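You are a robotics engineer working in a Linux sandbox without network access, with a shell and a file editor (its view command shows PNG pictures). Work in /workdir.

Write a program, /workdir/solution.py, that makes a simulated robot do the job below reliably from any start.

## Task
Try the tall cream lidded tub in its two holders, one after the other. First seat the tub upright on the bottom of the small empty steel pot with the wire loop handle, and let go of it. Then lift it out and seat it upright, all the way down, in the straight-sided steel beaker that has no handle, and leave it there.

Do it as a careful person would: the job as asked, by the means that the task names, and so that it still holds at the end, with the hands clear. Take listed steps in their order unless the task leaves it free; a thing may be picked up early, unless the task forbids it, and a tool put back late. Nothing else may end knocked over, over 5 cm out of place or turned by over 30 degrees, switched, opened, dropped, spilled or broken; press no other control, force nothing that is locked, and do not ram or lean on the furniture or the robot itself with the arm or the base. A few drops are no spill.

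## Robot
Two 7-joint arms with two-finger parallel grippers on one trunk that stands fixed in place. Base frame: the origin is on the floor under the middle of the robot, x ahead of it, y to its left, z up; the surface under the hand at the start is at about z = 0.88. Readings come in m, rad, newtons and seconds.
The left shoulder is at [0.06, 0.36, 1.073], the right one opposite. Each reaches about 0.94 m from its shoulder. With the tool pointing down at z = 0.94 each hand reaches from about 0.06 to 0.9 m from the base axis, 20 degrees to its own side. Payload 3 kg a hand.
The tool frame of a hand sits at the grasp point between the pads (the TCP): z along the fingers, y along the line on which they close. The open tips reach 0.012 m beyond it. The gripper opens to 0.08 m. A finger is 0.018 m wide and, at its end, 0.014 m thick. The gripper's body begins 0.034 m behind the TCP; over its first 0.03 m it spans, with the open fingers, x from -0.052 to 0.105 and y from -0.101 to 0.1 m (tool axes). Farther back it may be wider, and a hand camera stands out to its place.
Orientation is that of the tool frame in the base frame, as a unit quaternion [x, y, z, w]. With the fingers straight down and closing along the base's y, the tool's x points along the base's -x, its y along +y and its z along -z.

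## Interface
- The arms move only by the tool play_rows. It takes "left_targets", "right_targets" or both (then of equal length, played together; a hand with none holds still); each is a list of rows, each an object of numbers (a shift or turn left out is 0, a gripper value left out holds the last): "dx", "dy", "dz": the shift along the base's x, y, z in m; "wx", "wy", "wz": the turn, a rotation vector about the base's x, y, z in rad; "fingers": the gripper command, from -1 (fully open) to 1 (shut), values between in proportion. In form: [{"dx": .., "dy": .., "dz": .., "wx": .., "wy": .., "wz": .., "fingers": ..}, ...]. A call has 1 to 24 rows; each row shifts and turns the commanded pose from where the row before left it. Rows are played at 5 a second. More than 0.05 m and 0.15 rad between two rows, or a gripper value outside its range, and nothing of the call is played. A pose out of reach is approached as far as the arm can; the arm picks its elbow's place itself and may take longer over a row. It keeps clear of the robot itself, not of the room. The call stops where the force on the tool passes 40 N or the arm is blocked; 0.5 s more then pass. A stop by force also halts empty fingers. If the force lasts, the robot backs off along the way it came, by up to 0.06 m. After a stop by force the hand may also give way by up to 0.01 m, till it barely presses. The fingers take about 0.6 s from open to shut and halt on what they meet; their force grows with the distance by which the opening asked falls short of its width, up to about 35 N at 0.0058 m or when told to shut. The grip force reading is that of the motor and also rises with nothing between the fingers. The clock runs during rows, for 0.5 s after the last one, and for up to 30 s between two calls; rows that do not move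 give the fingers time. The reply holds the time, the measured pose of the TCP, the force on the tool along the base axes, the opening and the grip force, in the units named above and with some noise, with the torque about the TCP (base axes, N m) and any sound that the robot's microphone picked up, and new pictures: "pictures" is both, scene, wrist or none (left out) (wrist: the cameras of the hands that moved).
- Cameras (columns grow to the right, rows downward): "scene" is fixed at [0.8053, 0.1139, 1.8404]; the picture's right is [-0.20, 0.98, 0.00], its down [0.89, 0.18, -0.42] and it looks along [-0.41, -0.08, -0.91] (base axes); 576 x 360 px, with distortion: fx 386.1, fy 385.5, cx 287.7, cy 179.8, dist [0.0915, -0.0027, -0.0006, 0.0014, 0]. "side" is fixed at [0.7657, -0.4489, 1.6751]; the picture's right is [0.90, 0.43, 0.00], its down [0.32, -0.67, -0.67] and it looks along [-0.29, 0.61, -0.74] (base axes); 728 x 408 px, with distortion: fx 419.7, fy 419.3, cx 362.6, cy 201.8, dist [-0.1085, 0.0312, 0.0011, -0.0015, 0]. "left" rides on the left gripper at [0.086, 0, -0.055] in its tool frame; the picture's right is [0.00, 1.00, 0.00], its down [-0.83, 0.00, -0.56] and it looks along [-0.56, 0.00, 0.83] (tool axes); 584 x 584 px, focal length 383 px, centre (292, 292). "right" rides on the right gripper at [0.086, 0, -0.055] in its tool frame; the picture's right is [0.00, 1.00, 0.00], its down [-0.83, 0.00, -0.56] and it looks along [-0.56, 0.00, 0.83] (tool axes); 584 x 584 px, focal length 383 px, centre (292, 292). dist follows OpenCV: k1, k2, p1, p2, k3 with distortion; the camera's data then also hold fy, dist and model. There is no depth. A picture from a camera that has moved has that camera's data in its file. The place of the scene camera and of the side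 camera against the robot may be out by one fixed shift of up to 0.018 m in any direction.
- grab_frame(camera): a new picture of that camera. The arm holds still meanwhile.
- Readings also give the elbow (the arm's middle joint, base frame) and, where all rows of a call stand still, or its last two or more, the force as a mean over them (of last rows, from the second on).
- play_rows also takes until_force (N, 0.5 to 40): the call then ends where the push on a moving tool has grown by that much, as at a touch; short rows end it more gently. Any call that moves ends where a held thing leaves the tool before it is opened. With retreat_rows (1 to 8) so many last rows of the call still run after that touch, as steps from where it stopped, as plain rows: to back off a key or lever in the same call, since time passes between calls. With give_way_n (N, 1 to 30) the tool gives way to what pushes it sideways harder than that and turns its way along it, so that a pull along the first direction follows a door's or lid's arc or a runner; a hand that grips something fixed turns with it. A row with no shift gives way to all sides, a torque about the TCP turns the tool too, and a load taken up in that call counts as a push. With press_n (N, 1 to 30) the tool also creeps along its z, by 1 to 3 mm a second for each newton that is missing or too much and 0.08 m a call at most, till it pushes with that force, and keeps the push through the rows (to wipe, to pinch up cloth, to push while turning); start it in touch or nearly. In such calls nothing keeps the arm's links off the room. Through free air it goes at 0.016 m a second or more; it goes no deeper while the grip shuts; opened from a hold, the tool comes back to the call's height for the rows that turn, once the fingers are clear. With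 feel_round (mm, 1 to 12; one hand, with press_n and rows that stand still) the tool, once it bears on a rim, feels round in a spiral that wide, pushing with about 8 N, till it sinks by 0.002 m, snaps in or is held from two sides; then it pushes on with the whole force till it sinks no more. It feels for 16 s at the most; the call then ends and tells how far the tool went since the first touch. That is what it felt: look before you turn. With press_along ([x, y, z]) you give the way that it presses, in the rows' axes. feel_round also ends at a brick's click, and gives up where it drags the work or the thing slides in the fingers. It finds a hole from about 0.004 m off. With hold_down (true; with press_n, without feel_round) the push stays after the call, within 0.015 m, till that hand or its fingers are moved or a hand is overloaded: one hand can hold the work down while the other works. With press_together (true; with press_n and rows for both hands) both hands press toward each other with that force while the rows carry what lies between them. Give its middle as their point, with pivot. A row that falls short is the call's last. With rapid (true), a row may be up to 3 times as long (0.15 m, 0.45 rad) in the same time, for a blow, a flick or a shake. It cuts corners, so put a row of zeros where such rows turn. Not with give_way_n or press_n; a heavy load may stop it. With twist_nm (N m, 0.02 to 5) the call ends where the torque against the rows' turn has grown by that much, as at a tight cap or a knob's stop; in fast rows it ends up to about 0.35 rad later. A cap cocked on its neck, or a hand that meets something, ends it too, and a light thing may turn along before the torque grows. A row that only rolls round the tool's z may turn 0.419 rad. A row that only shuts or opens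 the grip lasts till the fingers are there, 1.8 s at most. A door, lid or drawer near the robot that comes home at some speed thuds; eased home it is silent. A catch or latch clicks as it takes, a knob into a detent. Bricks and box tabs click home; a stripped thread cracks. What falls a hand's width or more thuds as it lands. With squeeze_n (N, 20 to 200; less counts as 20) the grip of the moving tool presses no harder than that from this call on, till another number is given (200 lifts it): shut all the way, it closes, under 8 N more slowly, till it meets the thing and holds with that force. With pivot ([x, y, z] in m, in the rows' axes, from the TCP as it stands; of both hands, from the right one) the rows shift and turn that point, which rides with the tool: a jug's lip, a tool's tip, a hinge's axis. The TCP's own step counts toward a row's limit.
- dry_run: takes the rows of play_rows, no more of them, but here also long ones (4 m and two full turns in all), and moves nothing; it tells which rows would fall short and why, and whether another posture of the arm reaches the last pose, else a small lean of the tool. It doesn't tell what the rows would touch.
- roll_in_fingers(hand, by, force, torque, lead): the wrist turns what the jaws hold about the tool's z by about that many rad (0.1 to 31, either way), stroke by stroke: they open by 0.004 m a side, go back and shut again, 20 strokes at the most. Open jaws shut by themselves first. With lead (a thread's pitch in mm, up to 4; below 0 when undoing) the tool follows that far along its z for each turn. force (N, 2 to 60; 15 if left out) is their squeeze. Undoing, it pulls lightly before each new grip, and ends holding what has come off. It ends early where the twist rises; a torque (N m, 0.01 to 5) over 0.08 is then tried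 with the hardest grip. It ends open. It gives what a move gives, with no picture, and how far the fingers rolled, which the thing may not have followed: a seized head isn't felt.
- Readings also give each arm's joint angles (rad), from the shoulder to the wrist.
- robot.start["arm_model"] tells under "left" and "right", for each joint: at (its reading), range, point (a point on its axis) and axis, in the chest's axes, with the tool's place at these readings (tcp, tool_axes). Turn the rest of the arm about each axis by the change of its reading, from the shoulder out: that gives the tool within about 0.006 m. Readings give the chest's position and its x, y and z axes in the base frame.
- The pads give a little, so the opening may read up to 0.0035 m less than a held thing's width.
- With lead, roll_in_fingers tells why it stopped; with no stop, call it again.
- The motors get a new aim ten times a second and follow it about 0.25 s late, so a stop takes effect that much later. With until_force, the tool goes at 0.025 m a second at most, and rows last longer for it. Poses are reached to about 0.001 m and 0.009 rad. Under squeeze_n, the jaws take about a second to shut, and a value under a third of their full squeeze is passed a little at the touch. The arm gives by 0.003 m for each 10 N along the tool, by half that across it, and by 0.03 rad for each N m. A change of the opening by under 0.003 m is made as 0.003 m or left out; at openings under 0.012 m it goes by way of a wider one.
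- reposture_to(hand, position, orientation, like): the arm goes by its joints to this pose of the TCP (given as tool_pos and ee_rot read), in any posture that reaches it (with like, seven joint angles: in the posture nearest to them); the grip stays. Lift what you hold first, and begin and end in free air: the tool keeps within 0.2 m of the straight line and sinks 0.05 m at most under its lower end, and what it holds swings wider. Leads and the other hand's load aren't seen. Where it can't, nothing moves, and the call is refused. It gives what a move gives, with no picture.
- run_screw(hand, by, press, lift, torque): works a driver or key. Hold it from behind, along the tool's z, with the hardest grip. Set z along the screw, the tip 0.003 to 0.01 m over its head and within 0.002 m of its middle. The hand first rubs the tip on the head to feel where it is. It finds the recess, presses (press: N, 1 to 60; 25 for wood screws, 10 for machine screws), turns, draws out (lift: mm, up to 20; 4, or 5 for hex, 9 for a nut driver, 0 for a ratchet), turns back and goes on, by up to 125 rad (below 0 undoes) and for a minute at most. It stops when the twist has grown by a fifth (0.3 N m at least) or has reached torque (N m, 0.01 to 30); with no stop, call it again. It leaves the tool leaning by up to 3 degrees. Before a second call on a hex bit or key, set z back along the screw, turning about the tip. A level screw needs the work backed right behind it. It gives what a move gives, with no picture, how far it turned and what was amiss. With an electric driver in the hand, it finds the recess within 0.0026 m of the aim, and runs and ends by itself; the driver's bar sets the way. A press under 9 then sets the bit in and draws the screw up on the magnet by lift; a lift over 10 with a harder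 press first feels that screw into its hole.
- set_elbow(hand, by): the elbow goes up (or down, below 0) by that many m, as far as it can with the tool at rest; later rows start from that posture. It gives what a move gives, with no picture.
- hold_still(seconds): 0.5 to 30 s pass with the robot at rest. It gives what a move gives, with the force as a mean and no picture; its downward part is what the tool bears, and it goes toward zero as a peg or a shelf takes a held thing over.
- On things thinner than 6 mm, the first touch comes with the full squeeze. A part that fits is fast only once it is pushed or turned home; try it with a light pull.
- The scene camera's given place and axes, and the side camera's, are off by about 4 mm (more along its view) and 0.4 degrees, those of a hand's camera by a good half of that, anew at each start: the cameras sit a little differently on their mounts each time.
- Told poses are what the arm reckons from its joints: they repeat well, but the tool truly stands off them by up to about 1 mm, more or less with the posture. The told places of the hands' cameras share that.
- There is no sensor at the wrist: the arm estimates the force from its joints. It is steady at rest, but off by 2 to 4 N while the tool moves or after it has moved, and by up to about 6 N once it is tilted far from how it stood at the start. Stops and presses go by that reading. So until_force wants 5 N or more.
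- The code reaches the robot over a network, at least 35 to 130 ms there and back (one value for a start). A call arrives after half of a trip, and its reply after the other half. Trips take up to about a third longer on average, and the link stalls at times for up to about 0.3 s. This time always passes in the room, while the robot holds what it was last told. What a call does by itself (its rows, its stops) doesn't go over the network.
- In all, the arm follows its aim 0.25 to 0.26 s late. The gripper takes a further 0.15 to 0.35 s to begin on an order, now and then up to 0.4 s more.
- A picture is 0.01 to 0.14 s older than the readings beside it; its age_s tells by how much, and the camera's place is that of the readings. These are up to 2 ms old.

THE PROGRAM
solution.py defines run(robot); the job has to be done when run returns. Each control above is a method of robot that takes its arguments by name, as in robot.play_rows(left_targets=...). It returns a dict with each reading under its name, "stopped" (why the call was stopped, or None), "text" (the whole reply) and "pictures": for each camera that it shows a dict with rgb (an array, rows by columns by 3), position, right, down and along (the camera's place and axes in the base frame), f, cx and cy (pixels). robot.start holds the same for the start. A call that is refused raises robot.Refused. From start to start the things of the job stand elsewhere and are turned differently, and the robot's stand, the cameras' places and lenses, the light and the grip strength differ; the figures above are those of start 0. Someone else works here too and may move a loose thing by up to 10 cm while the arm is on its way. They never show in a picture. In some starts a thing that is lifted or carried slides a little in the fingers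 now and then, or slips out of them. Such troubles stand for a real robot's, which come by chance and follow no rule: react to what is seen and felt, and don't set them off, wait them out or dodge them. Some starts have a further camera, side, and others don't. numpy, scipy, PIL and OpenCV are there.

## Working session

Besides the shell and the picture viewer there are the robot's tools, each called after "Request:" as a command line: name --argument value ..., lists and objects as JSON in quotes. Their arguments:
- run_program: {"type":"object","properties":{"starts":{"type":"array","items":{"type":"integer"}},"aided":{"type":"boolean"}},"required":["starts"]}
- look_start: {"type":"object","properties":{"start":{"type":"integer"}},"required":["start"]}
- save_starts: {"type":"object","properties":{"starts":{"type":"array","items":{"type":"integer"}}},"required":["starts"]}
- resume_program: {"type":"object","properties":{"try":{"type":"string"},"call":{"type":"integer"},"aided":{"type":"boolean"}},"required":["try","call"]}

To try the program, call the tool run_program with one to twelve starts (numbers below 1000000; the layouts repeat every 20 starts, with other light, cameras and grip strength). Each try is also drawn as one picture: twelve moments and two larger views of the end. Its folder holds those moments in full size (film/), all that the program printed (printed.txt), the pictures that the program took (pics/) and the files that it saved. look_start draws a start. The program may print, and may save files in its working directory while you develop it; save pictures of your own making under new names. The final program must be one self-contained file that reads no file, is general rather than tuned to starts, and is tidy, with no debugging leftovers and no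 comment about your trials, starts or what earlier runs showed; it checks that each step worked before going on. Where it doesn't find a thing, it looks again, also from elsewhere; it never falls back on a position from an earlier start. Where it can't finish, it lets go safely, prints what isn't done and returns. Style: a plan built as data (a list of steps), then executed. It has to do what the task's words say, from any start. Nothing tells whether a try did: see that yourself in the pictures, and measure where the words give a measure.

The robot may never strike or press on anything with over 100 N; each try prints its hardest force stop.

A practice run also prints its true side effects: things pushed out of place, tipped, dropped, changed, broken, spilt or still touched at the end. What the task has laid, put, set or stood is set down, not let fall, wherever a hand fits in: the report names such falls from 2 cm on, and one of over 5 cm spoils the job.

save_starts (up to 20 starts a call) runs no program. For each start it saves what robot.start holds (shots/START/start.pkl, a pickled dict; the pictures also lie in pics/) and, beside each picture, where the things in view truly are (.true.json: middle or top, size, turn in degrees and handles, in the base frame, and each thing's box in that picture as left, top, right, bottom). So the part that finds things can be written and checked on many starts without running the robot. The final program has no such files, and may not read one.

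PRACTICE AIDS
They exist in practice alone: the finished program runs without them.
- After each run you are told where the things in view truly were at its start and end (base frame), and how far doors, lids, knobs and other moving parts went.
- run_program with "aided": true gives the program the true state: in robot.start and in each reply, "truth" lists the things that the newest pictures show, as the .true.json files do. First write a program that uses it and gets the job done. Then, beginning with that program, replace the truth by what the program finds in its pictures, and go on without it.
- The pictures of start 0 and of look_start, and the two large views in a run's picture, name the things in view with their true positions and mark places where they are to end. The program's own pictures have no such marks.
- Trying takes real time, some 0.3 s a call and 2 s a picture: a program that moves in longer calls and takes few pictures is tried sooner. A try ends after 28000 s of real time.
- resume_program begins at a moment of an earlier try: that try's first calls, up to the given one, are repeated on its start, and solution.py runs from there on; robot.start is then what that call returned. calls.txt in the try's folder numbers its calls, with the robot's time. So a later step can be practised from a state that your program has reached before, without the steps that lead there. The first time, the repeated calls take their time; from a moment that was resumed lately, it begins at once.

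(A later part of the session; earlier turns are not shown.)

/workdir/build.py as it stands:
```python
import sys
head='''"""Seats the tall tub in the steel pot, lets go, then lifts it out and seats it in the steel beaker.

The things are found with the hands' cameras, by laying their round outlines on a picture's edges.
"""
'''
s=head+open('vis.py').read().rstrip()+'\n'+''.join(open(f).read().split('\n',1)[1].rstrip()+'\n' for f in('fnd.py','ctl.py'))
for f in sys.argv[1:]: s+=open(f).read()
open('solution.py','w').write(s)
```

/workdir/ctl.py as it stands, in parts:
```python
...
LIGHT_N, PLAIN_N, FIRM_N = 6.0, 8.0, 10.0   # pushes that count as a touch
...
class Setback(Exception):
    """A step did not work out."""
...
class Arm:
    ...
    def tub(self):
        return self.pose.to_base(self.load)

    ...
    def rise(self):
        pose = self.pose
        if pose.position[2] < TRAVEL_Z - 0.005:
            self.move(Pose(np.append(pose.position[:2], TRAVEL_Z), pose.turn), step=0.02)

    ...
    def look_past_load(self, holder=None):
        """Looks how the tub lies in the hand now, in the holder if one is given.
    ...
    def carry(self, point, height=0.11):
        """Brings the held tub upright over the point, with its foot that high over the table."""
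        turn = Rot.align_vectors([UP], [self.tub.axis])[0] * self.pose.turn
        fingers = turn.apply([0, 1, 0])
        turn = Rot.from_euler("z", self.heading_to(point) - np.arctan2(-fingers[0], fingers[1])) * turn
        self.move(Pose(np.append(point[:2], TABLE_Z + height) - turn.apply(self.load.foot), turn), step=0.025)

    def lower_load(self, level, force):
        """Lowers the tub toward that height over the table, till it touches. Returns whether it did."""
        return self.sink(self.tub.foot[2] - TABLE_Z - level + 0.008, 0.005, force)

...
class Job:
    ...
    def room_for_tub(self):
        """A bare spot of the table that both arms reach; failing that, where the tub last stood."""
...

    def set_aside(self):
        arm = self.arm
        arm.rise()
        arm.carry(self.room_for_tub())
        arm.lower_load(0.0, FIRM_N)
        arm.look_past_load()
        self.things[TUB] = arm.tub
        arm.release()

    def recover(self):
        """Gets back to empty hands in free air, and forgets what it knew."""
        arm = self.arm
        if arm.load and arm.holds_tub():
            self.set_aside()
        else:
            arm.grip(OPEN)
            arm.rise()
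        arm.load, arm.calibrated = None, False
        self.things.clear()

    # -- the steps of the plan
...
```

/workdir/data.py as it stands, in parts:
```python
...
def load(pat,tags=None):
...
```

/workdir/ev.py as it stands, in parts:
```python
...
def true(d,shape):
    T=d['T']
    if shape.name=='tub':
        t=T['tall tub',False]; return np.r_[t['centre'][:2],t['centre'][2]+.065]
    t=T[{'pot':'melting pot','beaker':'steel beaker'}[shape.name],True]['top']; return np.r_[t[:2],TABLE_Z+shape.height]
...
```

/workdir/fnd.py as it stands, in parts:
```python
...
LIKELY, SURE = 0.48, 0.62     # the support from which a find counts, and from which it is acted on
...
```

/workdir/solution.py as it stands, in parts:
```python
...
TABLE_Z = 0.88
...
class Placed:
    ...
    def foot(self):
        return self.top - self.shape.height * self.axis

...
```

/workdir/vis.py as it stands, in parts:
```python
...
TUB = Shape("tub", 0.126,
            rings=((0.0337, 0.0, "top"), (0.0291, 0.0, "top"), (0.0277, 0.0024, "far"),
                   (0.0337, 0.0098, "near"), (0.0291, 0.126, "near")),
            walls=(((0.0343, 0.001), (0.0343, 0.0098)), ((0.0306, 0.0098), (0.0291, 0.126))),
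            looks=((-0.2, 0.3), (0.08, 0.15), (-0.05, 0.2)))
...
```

```bash
cd /workdir && for d in runs/002* runs/003* runs/004* runs/005*; do echo "== $d"; cut -c1-230 $d/printed.txt | tail -22; done; python - <<'E'
import json,glob
t=json.load(open(glob.glob('start0/pics/000_scene.true.json')[0])) if glob.glob('start0/pics/000_scene.true.json') else json.load(open(sorted(glob.glob('shots/0/pics/*scene*.true.json'))[0]))
t=t if isinstance(t,list) else t.get('things',t)
for x in t:
    if any(k in str(x.get('name')) for k in('tub','beaker','melting')): print(x)
E
```

```text
== runs/002_start2
left_tool_pos: [0.4005, 0.4495, 1.2496]
left_ee_rot: [0.0, 1.0, -0.001, 0.003]
left_wrist_force: [0.3, 0.3, -2.6]
left_ft_torque: [0.05, -0.03, -0.08]
left_width: 0.08
left_gripper_force: 0.1
left_joint angles: [0.033, -0.654, -0.199, 2.211, -0.119, 1.569, -0.126]
left_elbow: [-0.0668, 0.3808, 1.3731]
right_tool_pos: [0.4883, -0.0203, 1.0074]
right_ee_rot: [0.0, 1.0, 0.0, 0.0]
right_wrist_force: [0.2, 0.4, 3.4]
right_ft_torque: [0.05, -0.09, -0.03]
right_width: 0.0608
right_gripper_force: 40.8
right_joint angles: [0.314, 0.073, 0.36, 2.157, -0.033, 0.916, 0.693]
right_elbow: [0.146, -0.3009, 1.3829]
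right joints allow a turn about the tool's z of: [1.396, -4.363]
chest position: [0.0, 0.0, 1.0731]
chest axes: [[1.0, 0.0, 0.0], [0.0, 1.0, 0.0], [0.0, 0.0, 1.0]]
stopped in row 13 (right hand): the force on the tool changed by as much as was asked; the commanded pose now lies on the row's line, as far along as the tool got
open 53.7 [0.4883, -0.0203, 1.0074] [0.0, 1.0, 0.0, 0.0] F [0.1, 0.4, 3.3] T [0.01, -0.11, -0.03] w 0.0798 0.1 None
{'name': 'tall tub', 'centre': [0.488, -0.025, 0.957], 'size': [0.062, 0.062, 0.122], 'yaw': 103.0, 'tilt': 0, 'foot_top_z': [0.896, 1.019]} {'name': 'tall tub lid', 'centre': [0.488, -0.025, 1.018], 'size': [0.07, 0.07, 0.01], 'y
== runs/003_start2
right_width: 0.0608
right_gripper_force: 40.2
right_joint angles: [0.316, 0.073, 0.358, 2.157, -0.028, 0.911, 0.693]
right_elbow: [0.146, -0.3009, 1.3821]
right joints allow a turn about the tool's z of: [1.396, -4.363]
the right tool went since the first touch: [0.0002, 0.0002, 0.0]
chest position: [-0.0001, 0.0001, 1.0731]
chest axes: [[1.0, 0.0, 0.0001], [0.0, 1.0, 0.0], [-0.0001, 0.0, 1.0]]
ease 78.9 [0.4888, -0.02, 1.0073] [0.001, 1.0, -0.003, -0.001] F [-0.2, 0.3, 2.7] T [0.04, -0.01, 0.0] w 0.0608 41.1 None
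      [('tall tub', [0.488, -0.02, 0.957], [0.896, 1.019], 1), ('steel beaker', [0.488, -0.02, 0.917], [0.88, 0.954], 0)]
open 80.5 [0.4886, -0.0209, 1.0062] [0.001, 1.0, -0.003, -0.001] F [0.6, -0.2, 1.0] T [0.07, 0.06, 0.0] w 0.0798 0.1 None
      [('tall tub', [0.488, -0.021, 0.957], [0.896, 1.019], 0), ('steel beaker', [0.487, -0.021, 0.917], [0.88, 0.954], 0)]
up 81.4 [0.489, -0.0202, 1.0144] [0.001, 1.0, -0.003, -0.001] F [-0.9, 0.7, -0.1] T [0.1, -0.18, -0.17] w 0.0798 0.1 None
      [('tall tub', [0.488, -0.021, 0.957], [0.896, 1.019], 0), ('steel beaker', [0.487, -0.021, 0.917], [0.88, 0.954], 0)]
up 82.2 [0.4888, -0.0202, 1.0226] [0.001, 1.0, 0.001, 0.001] F [0.0, 0.5, -0.5] T [0.07, -0.06, -0.07] w 0.0798 0.0 None
      [('tall tub', [0.488, -0.021, 0.957], [0.896, 1.019], 0), ('steel beaker', [0.487, -0.021, 0.917], [0.88, 0.954], 0)]
up 83.1 [0.4887, -0.02, 1.0302] [-0.004, 1.0, 0.001, 0.001] F [-0.1, 0.3, -0.9] T [0.04, -0.12, -0.11] w 0.0798 0.0 None
      [('tall tub', [0.488, -0.021, 0.957], [0.896, 1.019], 0), ('steel beaker', [0.487, -0.021, 0.917], [0.88, 0.954], 0)]
up 83.9 [0.4886, -0.0204, 1.038] [0.001, 1.0, 0.001, 0.001] F [0.4, -0.3, -0.6] T [0.15, 0.01, -0.08] w 0.0798 0.0 None
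      [('tall tub', [0.488, -0.021, 0.957], [0.896, 1.019], 0), ('steel beaker', [0.487, -0.021, 0.917], [0.88, 0.954], 0)]
up 84.7 [0.4889, -0.0204, 1.0463] [0.001, 1.0, 0.003, -0.003] F [0.4, 0.9, -1.0] T [-0.09, 0.04, -0.09] w 0.0798 0.1 None
      [('tall tub', [0.488, -0.021, 0.957], [0.896, 1.019], 0), ('steel beaker', [0.487, -0.021, 0.917], [0.88, 0.954], 0)]
== runs/004_start2
STOP stopped in row 5 (right hand): the force on the tool changed by as much as was asked; the commanded pose now lies on the row's line, as far along as the tool got
-0.001 -0.001 0 [0.4877, -0.0212, 1.0073] [0.1, 0.7, 2.3] [([0.487, -0.021, 0.957], 0.896, 0, 102.0), ([0.487, -0.021, 0.917], 0.88, 0, 77.0)]
STOP stopped in row 5 (right hand): the force on the tool changed by as much as was asked; the commanded pose now lies on the row's line, as far along as the tool got
0 -0.001 0 [0.4888, -0.022, 1.0076] [0.2, 0.1, 1.8] [([0.488, -0.021, 0.957], 0.896, 1, 102.0), ([0.487, -0.021, 0.917], 0.88, 0, 70.0)]
STOP stopped in row 5 (right hand): the force on the tool changed by as much as was asked; the commanded pose now lies on the row's line, as far along as the tool got
0.001 -0.001 0 [0.489, -0.0214, 1.0075] [0.5, -0.5, 0.7] [([0.488, -0.021, 0.957], 0.896, 0, 102.0), ([0.488, -0.021, 0.917], 0.88, 0, 70.0)]
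STOP stopped in row 5 (right hand): the force on the tool changed by as much as was asked; the commanded pose now lies on the row's line, as far along as the tool got
0.002 0 0 [0.4899, -0.0197, 1.0076] [1.0, 0.9, 3.1] [([0.489, -0.02, 0.957], 0.896, 1, 102.0), ([0.488, -0.019, 0.917], 0.88, 0, 70.0)]
STOP stopped in row 5 (right hand): the force on the tool changed by as much as was asked; the commanded pose now lies on the row's line, as far along as the tool got
0 0.002 0 [0.4885, -0.0186, 1.0074] [0.0, 1.0, 2.3] [([0.487, -0.019, 0.957], 0.896, 1, 102.0), ([0.487, -0.019, 0.917], 0.88, 0, 72.0)]
STOP stopped in row 5 (right hand): the force on the tool changed by as much as was asked; the commanded pose now lies on the row's line, as far along as the tool got
-0.002 0 0 [0.4862, -0.0204, 1.0072] [0.5, 0.6, 2.1] [([0.485, -0.02, 0.957], 0.896, 1, 102.0), ([0.484, -0.02, 0.917], 0.88, 0, 73.0)]
STOP stopped in row 5 (right hand): the force on the tool changed by as much as was asked; the commanded pose now lies on the row's line, as far along as the tool got
0 -0.002 0 [0.4884, -0.0226, 1.0074] [-0.3, 0.4, 2.5] [([0.487, -0.022, 0.957], 0.896, 1, 102.0), ([0.487, -0.022, 0.917], 0.88, 0, 73.0)]
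STOP stopped in row 5 (right hand): the force on the tool changed by as much as was asked; the commanded pose now lies on the row's line, as far along as the tool got
0.004 0 0 [0.493, -0.0204, 1.0073] [-0.8, -0.1, 2.0] [([0.492, -0.02, 0.957], 0.896, 1, 102.0), ([0.491, -0.019, 0.917], 0.88, 0, 73.0)]
STOP stopped in row 4 (right hand): the force on the tool changed by as much as was asked; the commanded pose now lies on the row's line, as far along as the tool got
-0.004 0 0 [0.4849, -0.0207, 1.0076] [1.9, -0.3, 2.0] [([0.484, -0.02, 0.957], 0.896, 1, 102.0), ([0.483, -0.02, 0.917], 0.88, 0, 70.0)]
STOP stopped in row 5 (right hand): the force on the tool changed by as much as was asked; the commanded pose now lies on the row's line, as far along as the tool got
0 0 0 [0.4882, -0.0203, 1.0074] [0.7, 0.8, 1.4] [([0.487, -0.02, 0.957], 0.896, 1, 102.0), ([0.486, -0.02, 0.917], 0.88, 0, 69.0)]
released [0.4888, -0.0196, 1.0227] [0.4, 0.4, -1.0] [([0.489, -0.024, 0.975], 0.912, 3, 99.0), ([0.488, -0.019, 0.917], 0.88, 0, 69.0)]
later [0.4888, -0.0196, 1.0227] [0.4, 0.3, -1.0] [([0.489, -0.024, 0.975], 0.912, 3, 99.0), ([0.488, -0.019, 0.917], 0.88, 0, 69.0)]
== runs/005_start2
rock [0.4891, -0.0193, 1.0071] [-2.8, -0.7, 15.2] 0.0608 [([0.488, -0.019, 0.957], 0.896, 0, 102.0), ([0.488, -0.019, 0.917], 0.88, 0, 78.0)]
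twist [0.4906, -0.0178, 1.0071] [-0.5, -1.9, 29.7] 0.0608 [([0.49, -0.018, 0.957], 0.896, 0, 102.0), ([0.489, -0.018, 0.917], 0.88, 0, 78.0)]
ease [0.4908, -0.0181, 1.0071] [-0.6, -1.1, 29.3] 0.0608 [([0.49, -0.018, 0.957], 0.896, 1, 102.0), ([0.489, -0.018, 0.917], 0.88, 0, 78.0)]
part open [0.4908, -0.0183, 1.007] [-0.1, 0.7, 0.6] 0.0648 [([0.49, -0.018, 0.957], 0.896, 1, 102.0), ([0.489, -0.018, 0.917], 0.88, 0, 78.0)]
STOP stopped in row 3 (right hand): the force on the tool changed by as much as was asked; the commanded pose now lies on the row's line, as far along as the tool got
lower [0.4883, -0.0197, 0.9882] [0.9, 0.3, 0.2] 0.0648 [([0.49, -0.018, 0.957], 0.896, 1, 102.0), ([0.489, -0.018, 0.917], 0.88, 0, 78.0)]
open [0.4881, -0.0206, 0.9886] [1.0, 0.9, 0.0] 0.0798 [([0.49, -0.018, 0.957], 0.896, 1, 102.0), ([0.489, -0.018, 0.917], 0.88, 0, 78.0)]
shut [0.488, -0.0205, 0.9888] [0.6, 0.8, 0.5] 0.0602 [([0.49, -0.02, 0.957], 0.896, 1, 103.0), ([0.489, -0.02, 0.917], 0.88, 0, 79.0)]
lift [0.4881, -0.0204, 1.0176] [0.0, 0.8, 0.2] 0.0602 [([0.49, -0.02, 0.986], 0.925, 0, 103.0), ([0.489, -0.021, 0.917], 0.88, 0, 84.0)]
released [0.4881, -0.0203, 1.0176] [0.1, 0.8, 0.6] 0.08 [([0.489, -0.021, 0.957], 0.896, 1, 101.0), ([0.489, -0.021, 0.917], 0.88, 0, 83.0)]
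later [0.4881, -0.0203, 1.0176] [0.1, 0.9, 0.5] 0.08 [([0.489, -0.021, 0.957], 0.896, 1, 101.0), ([0.489, -0.021, 0.917], 0.88, 0, 83.0)]
lift [0.4876, -0.0207, 1.0973] [-0.5, 1.2, 0.1] 0.08 [([0.489, -0.021, 0.957], 0.896, 1, 101.0), ([0.489, -0.021, 0.917], 0.88, 0, 83.0)]
{'name': 'tall tub', 'centre': [0.717, 0.026, 0.941], 'size': [0.062, 0.062, 0.122], 'yaw': -145.0, 'tilt': 0, 'foot_top_z': [0.88, 1.002], 'box': [257, 312, 277, 326]}
{'name': 'melting pot', 'top': [0.578, 0.293, 0.884], 'size': [0.05, 0.05], 'yaw': 74.0}
{'name': 'steel beaker', 'top': [0.508, -0.179, 0.884], 'size': [0.043, 0.043], 'yaw': 101.0}
{'name': 'steel beaker', 'centre': [0.508, -0.179, 0.917], 'size': [0.076, 0.074, 0.074], 'yaw': 101.0, 'tilt': 0, 'foot_top_z': [0.88, 0.954], 'box': [183, 188, 217, 224]}
{'name': 'melting pot', 'centre': [0.59, 0.335, 0.909], 'size': [0.18, 0.09, 0.057], 'yaw': 74.0, 'tilt': 0, 'foot_top_z': [0.88, 0.937], 'handles': [[0.606, 0.389, 0.934]], 'box': [368, 249, 449, 303]}
{'name': 'tall tub lid', 'centre': [0.717, 0.026, 1.001], 'size': [0.07, 0.07, 0.01], 'yaw': -145.0, 'tilt': 0, 'foot_top_z': [0.996, 1.006], 'box': [244, 287, 277, 324]}
```

```bash
cd /workdir && python - <<'E'
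s=open('ctl.py').read()
old='''        """Gets back to empty hands in free air, and forgets what it knew."""'''
new='''        """Gets back to empty hands in free air. The tub and the holders have to be seen anew."""'''
assert old in s; s=s.replace(old,new)
old='''        self.things.clear()
'''
new='''        self.things.pop(TUB, None)
        for holder in self.things.values():
            holder.support = LIKELY
'''
assert old in s; s=s.replace(old,new)
open('ctl.py','w').write(s)
E
python mkfault.py "{35:[('doubt','pot',0),('doubt','beaker',0)],23:[('doubt','pot',0),('slack','',(-1,0.02))],25:[('latetub','',(0,0.02)),('late','pot',(0.1,0)),('late','beaker',(0.0,0.02))],32:[('belief','pot',(0.0,-0.1)),('belief','beaker',(0.0,0.1)),('belief','tub',(0.05,0.08))]}" && python build.py dev.py fault.py
```

```text
(no output)
```

Request:
run_program --starts '[35,23,25,32]' --aided true

```text
start 35: the program ran to its end; ended at 276 s after 186 calls; force stops 0; side effects: none; picture: runs/018_start35/film.png
truly, at the start (base frame, m): tall tub middle [0.48, -0.091, 0.941], turned 150.0 degrees; melting pot top [0.708, 0.181, 0.884], turned 171.0 degrees; steel beaker top [0.635, -0.017, 0.884], turned 35.0 degrees; tall tub lid middle [0.48, -0.091, 1.001], turned 150.0 degrees; lamp key middle [0.82, -0.214, 0.94], slid to -0.0 (shut 0.0, open 0.002); steel beaker middle [0.635, -0.017, 0.917], turned 35.0 degrees; melting pot middle [0.665, 0.188, 0.909], turned 171.0 degrees; dial middle [0.745, -0.45, 0.928], turned to 0.0 degrees (shut 0.0, open 355.0); clean paper cup middle [0.734, 0.31, 0.916], turned -158.0 degrees; dome lamp middle [0.859, -0.221, 0.913], turned 102.0 degrees; kitchen timer middle [0.745, -0.45, 0.897], turned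 -90.0 degrees
truly, at the end (base frame, m): tall tub middle [0.635, -0.015, 0.957], turned 158.0 degrees; melting pot top [0.708, 0.182, 0.884], turned 171.0 degrees
truly, parts that move: lamp key slides from 0 (shut) to 2 (open) mm: -0 at the start, -0 to -0 on the way, -0 at the end; dial turns from 0 (shut) to 355 (open) degrees: 0 at the start, 0 to 0 on the way, 0 at the end; kitchen scale tare button slides from 0 (shut) to 2 (open) mm: -0 at the start, -0 to -0 on the way, -0 at the end
FAULT (35, [('doubt', 'pot', 0), ('doubt', 'beaker', 0)])
Could not let go of the tub in the pot: injected doubt.
Could not let go of the tub in the beaker: injected doubt.
Done: the tub stood in the pot, and now stands in the beaker.
v v | l0.00 t82 t94 cal(5.1,1.5,-1.8) t94 h90/25/0 h78/14/0 h73/15/0 p93 h74/15/0 p93 h76/15/0 SIT(85 1.1,-0.4) t80 !sits_in SIT(98 2.1,-0.6) v v v v v v v v | l0.00 t83 t83 cal(4.6,1.6,-2.0) t87 h80/26/0 h84/26/1 h81/25/0 p94 h81/26/0 SIT(85 1.8,0.1) t81 SIT(94 0.9,-0.4) | l0.00 t86 h79/25/0 h76/15/0 h79/15/0 b92 h74/14/0 b92 h75/15/0 SIT(81 0.5,-0.1) t85 !sits_in SIT(85 0.5,0.1) v v v v v v v v | r0.00 t83 t83 cal(-1.3,-1.9,2.2) t83 h86/24/1 h87/25/1 h86/25/0 b91 h86/25/0 b91 h86/25/0 SIT(79 0.1,-0.2) t86 SIT(82 0.4,-0.3)

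start 23: the program ran to its end; ended at 228 s after 157 calls; force stops 0; side effects: none; picture: runs/018_start23/film.png
truly, at the start (base frame, m): tall tub middle [0.677, -0.255, 0.941], turned -137.0 degrees; melting pot top [0.635, 0.177, 0.884], turned 156.0 degrees; steel beaker top [0.503, -0.056, 0.884], turned 139.0 degrees; tall tub lid middle [0.677, -0.255, 1.001], turned -137.0 degrees; melting pot middle [0.595, 0.195, 0.909], turned 156.0 degrees; dial middle [0.745, -0.35, 0.928], turned to 0.0 degrees (shut 0.0, open 355.0); fragrance bottle cap middle [0.874, 0.343, 0.964], turned 100.0 degrees; fragrance bottle cap middle [0.862, 0.372, 0.964], turned 100.0 degrees; clean paper cup middle [0.734, 0.41, 0.916], turned -158.0 degrees; dye bottle cap middle [0.859, 0.279, 0.932], turned 125.0 degrees; steel beaker middle [0.503, -0.056, 0.917], turned 139.0 degrees; dye bottle cap middle [0.864, 0.314, 0.932], turned 56.0 degrees; kitchen timer middle [0.745, -0.35, 0.897], turned -90.0 degrees; dye bottle cap middle [0.887, 0.28, 0.932], turned 91.0 degrees; dye bottle cap middle [0.887, 0.302, 0.932], turned 128.0 degrees; dye bottle middle [0.859, 0.279, 0.91], turned 125.0 degrees
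truly, at the end (base frame, m): tall tub middle [0.503, -0.056, 0.957], turned -118.0 degrees; melting pot top [0.635, 0.177, 0.884], turned 156.0 degrees; steel beaker top [0.503, -0.056, 0.884], turned 139.0 degrees
truly, parts that move: dial turns from 0 (shut) to 355 (open) degrees: 0 at the start, 0 to 0 on the way, 0 at the end; lamp key slides from 0 (shut) to 2 (open) mm: -0 at the start, -0 to -0 on the way, -0 at the end; kitchen scale tare button slides from 0 (shut) to 2 (open) mm: -0 at the start, -0 to -0 on the way, -0 at the end
FAULT (23, [('doubt', 'pot', 0), ('slack', '', (-1, 0.02))])
Could not have the tub within one arm's reach of the pot: the tub has slipped out of the fingers.
Could not let go of the tub in the pot: injected doubt.
Done: the tub stood in the pot, and now stands in the beaker.
v v | r0.00 t88 t97 cal(3.1,-0.1,-6.5) t97 h86/25/0 !rise SLACK(0.0799) v v | r0.00 t88 t97 cal(3.2,-0.1,-6.4) t97 h89/27/0 h87/27/0 h85/27/0 SPOT[0.554 0.034] h86/27/0 | l0.00 t86 t95 cal(0.2,1.0,-0.5) t95 h90/25/0 h86/25/0 h85/25/0 p97 h82/25/0 SIT(79 1.3,0.5) t88 !sits_in SIT(97 1.8,0.3) v v | l0.00 t84 t87 cal(-0.0,1.2,-0.1) t88 h81/25/0 h84/26/0 h85/26/0 p98 h84/26/0 SIT(81 0.7,0.2) t89 SIT(99 0.4,-0.3) | l0.00 t89 h81/26/0 h90/27/1 h89/27/0 b89 h89/26/0 b89 h85/26/0 SIT(85 0.9,0.5) t88 SIT(84 0.4,0.3)

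start 25: the program ran to its end; ended at 192 s after 140 calls; force stops 0; side effects: none; picture: runs/018_start25/film.png
truly, at the start (base frame, m): tall tub middle [0.556, -0.316, 0.941], turned 26.0 degrees; melting pot top [0.514, 0.196, 0.884], turned -171.0 degrees; steel beaker top [0.605, 0.06, 0.884], turned 137.0 degrees; tall tub lid middle [0.556, -0.316, 1.001], turned 26.0 degrees; melting pot middle [0.471, 0.189, 0.909], turned -171.0 degrees; steel beaker middle [0.605, 0.06, 0.917], turned 137.0 degrees; clean paper cup middle [0.684, 0.36, 0.916], turned -158.0 degrees; dial middle [0.695, -0.4, 0.928], turned to 0.0 degrees (shut 0.0, open 355.0); fragrance bottle cap middle [0.812, 0.322, 0.964], turned 100.0 degrees; fragrance bottle cap middle [0.824, 0.294, 0.964], turned 100.0 degrees; dye bottle cap middle [0.809, 0.229, 0.932], turned 125.0 degrees; kitchen timer middle [0.695, -0.4, 0.897], turned -90.0 degrees; dye bottle cap middle [0.814, 0.264, 0.932], turned 56.0 degrees; lamp key middle [0.77, -0.164, 0.94], slid to -0.0 (shut 0.0, open 0.002); dye bottle middle [0.809, 0.229, 0.91], turned 125.0 degrees; fragrance bottle middle [0.812, 0.322, 0.926], turned 100.0 degrees
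truly, at the end (base frame, m): tall tub middle [0.606, 0.059, 0.957], turned 64.0 degrees; melting pot top [0.514, 0.196, 0.884], turned -171.0 degrees
truly, parts that move: dial turns from 0 (shut) to 355 (open) degrees: 0 at the start, 0 to 0 on the way, 0 at the end; lamp key slides from 0 (shut) to 2 (open) mm: -0 at the start, -0 to -0 on the way, -0 at the end; kitchen scale tare button slides from 0 (shut) to 2 (open) mm: -0 at the start, -0 to -0 on the way, -0 at the end
FAULT (25, [('latetub', '', (0, 0.02)), ('late', 'pot', (0.1, 0)), ('late', 'beaker', (0.0, 0.02))])
Could not take the tub: the hand touched something on its way down.
Could not seat the tub on the bottom of the pot: the right arm does not reach [0.61 0.2  1.09].
Done: the tub stood in the pot, and now stands in the beaker.
v v | r0.00 t88 t96 cal(-0.9,-2.0,-0.2) t96 !sink v v | r0.00 t86 t96 cal(-0.8,-2.1,-0.2) t96 h88/25/0 h85/25/0 !line_up h84/25/0 p98 h80/25/0 SPOT[ 0.568 -0.044] h86/25/0 v v | l0.00 t91 t91 cal(1.2,0.3,-2.9) t91 h85/25/0 h86/25/1 h84/25/0 p97 h82/25/0 p97 h82/25/0 SIT(81 0.8,1.0) t86 SIT(98 1.6,0.5) | l0.00 t89 h79/25/0 h84/25/0 !line_up h87/25/0 b85 h84/25/0 b85 h86/26/0 SIT-NO(35 8.1,59.3) h86/26/0 b90 h86/25/0 b90 h82/26/1 SIT(80 1.7,1.1) t85 SIT(89 1.3,0.9)

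start 32: the program ran to its end; ended at 99 s after 70 calls; force stops 0; side effects: none; picture: runs/018_start32/film.png
truly, at the start (base frame, m): tall tub middle [0.448, -0.009, 0.941], turned -105.0 degrees; melting pot top [0.44, 0.314, 0.884], turned 59.0 degrees; steel beaker top [0.584, -0.089, 0.884], turned -138.0 degrees; tall tub lid middle [0.448, -0.009, 1.001], turned -105.0 degrees; clean paper cup middle [0.684, 0.36, 0.916], turned -158.0 degrees; melting pot middle [0.462, 0.352, 0.909], turned 59.0 degrees; fragrance bottle cap middle [0.812, 0.322, 0.964], turned 100.0 degrees; fragrance bottle cap middle [0.824, 0.293, 0.964], turned 100.0 degrees; steel beaker middle [0.584, -0.089, 0.917], turned -138.0 degrees; dye bottle cap middle [0.814, 0.264, 0.932], turned 56.0 degrees; dye bottle cap middle [0.809, 0.229, 0.932], turned 125.0 degrees; fragrance bottle middle [0.812, 0.322, 0.926], turned 100.0 degrees; candle wick middle [0.799, 0.346, 0.916], turned 90.0 degrees; candle wick middle [0.797, 0.36, 0.916], turned 90.0 degrees; dye bottle cap middle [0.837, 0.252, 0.932], turned 128.0 degrees; fragrance bottle middle [0.824, 0.293, 0.926], turned 100.0 degrees
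truly, at the end (base frame, m): tall tub middle [0.584, -0.09, 0.957], turned -102.0 degrees; melting pot top [0.44, 0.314, 0.884], turned 59.0 degrees; steel beaker top [0.584, -0.09, 0.884], turned -139.0 degrees; melting pot middle [0.462, 0.352, 0.909], turned 59.0 degrees
truly, parts that move: lamp key slides from 0 (shut) to 2 (open) mm: -0 at the start, -0 to -0 on the way, -0 at the end; dial turns from 0 (shut) to 355 (open) degrees: 0 at the start, 0 to 0 on the way, 0 at the end
FAULT (32, [('belief', 'pot', (0.0, -0.1)), ('belief', 'beaker', (0.0, 0.1)), ('belief', 'tub', (0.05, 0.08))])
Done: the tub stood in the pot, and now stands in the beaker.
v v !pick_up !least_lean | l0.00 t71 t79 t91 cal(-1.8,0.5,3.0) t91 h85/25/0 h87/25/0 h83/25/0 p84 h85/25/0 p94 h81/25/0 SIT(81 1.0,0.5) t86 SIT(94 0.4,0.1) !pick_up | l0.00 t89 h80/25/1 h87/26/0 h90/26/0 b86 h89/26/0 b86 h83/26/0 SIT(78 1.0,0.7) t87 SIT(90 0.6,0.6)
```

```bash
cd /workdir && python build.py && wc -l solution.py && awk 'length>110{print FILENAME": "FNR": "length}' solution.py; python -m pyflakes solution.py 2>&1 | head; grep -n -i "truth\|pickle\|open(\|debug\|start [0-9]\|trial\|print(" solution.py; sed -n 1,16p solution.py; python - <<'E'
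import ast,re
src=open('/workdir/solution.py').read(); t=ast.parse(src)
names=[n.name for n in ast.walk(t) if isinstance(n,(ast.FunctionDef,ast.ClassDef))]+[x.id for n in t.body if isinstance(n,ast.Assign) for tg in n.targets for x in ast.walk(tg) if isinstance(x,ast.Name)]
print('unused:',[n for n in names if len(re.findall(r'\b'+n+r'\b',src))<2])
E
```

```text
777 solution.py
python3.13: No module named pyflakes
766:            print(f"Could not {step.text}: {trouble}.")
770:        print("Done: the tub stood in the pot, and now stands in the beaker.")
776:        print(f"Could not free the hand: {trouble}.")
777:    print("Not done: " + "; ".join(step.text for step in PLAN[index:]) + ".")
"""Seats the tall tub in the steel pot, lets go, then lifts it out and seats it in the steel beaker.

The things are found with the hands' cameras, by laying their round outlines on a picture's edges.
"""
from collections import Counter
from dataclasses import dataclass
from typing import Callable

import cv2
import numpy as np
from scipy.spatial.transform import Rotation as Rot

TABLE_Z = 0.88
TABLE_MIDDLE = np.array([0.53, 0.0, TABLE_Z])
UP = np.array([0.0, 0.0, 1.0])

unused: []
```

```bash
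cd /workdir && python - <<'E'
s=open('ctl.py').read()
old='''    def set_aside(self):
        arm = self.arm
        arm.rise()
        arm.carry(self.room_for_tub())
        arm.lower_load(0.0, FIRM_N)
        arm.look_past_load()
'''
new='''    def set_aside(self):
        """Stands the held tub where there is room, and lets go once it rests there."""
        arm = self.arm
        arm.rise()
        arm.carry(self.room_for_tub())
        touched = arm.lower_load(0.0, FIRM_N)
        arm.look_past_load()
        if not touched or arm.tub.foot[2] > TABLE_Z + 0.02:
            raise Setback("the tub does not come to rest on the table")
'''
assert old in s
open('ctl.py','w').write(s.replace(old,new))
E
python build.py && python -c "import ast;ast.parse(open('solution.py').read())" && md5sum solution.py && cp solution.py final_candidate.py
```

```text
4d7ff55b6d4e6ef46896bc2e1f543786  solution.py
```

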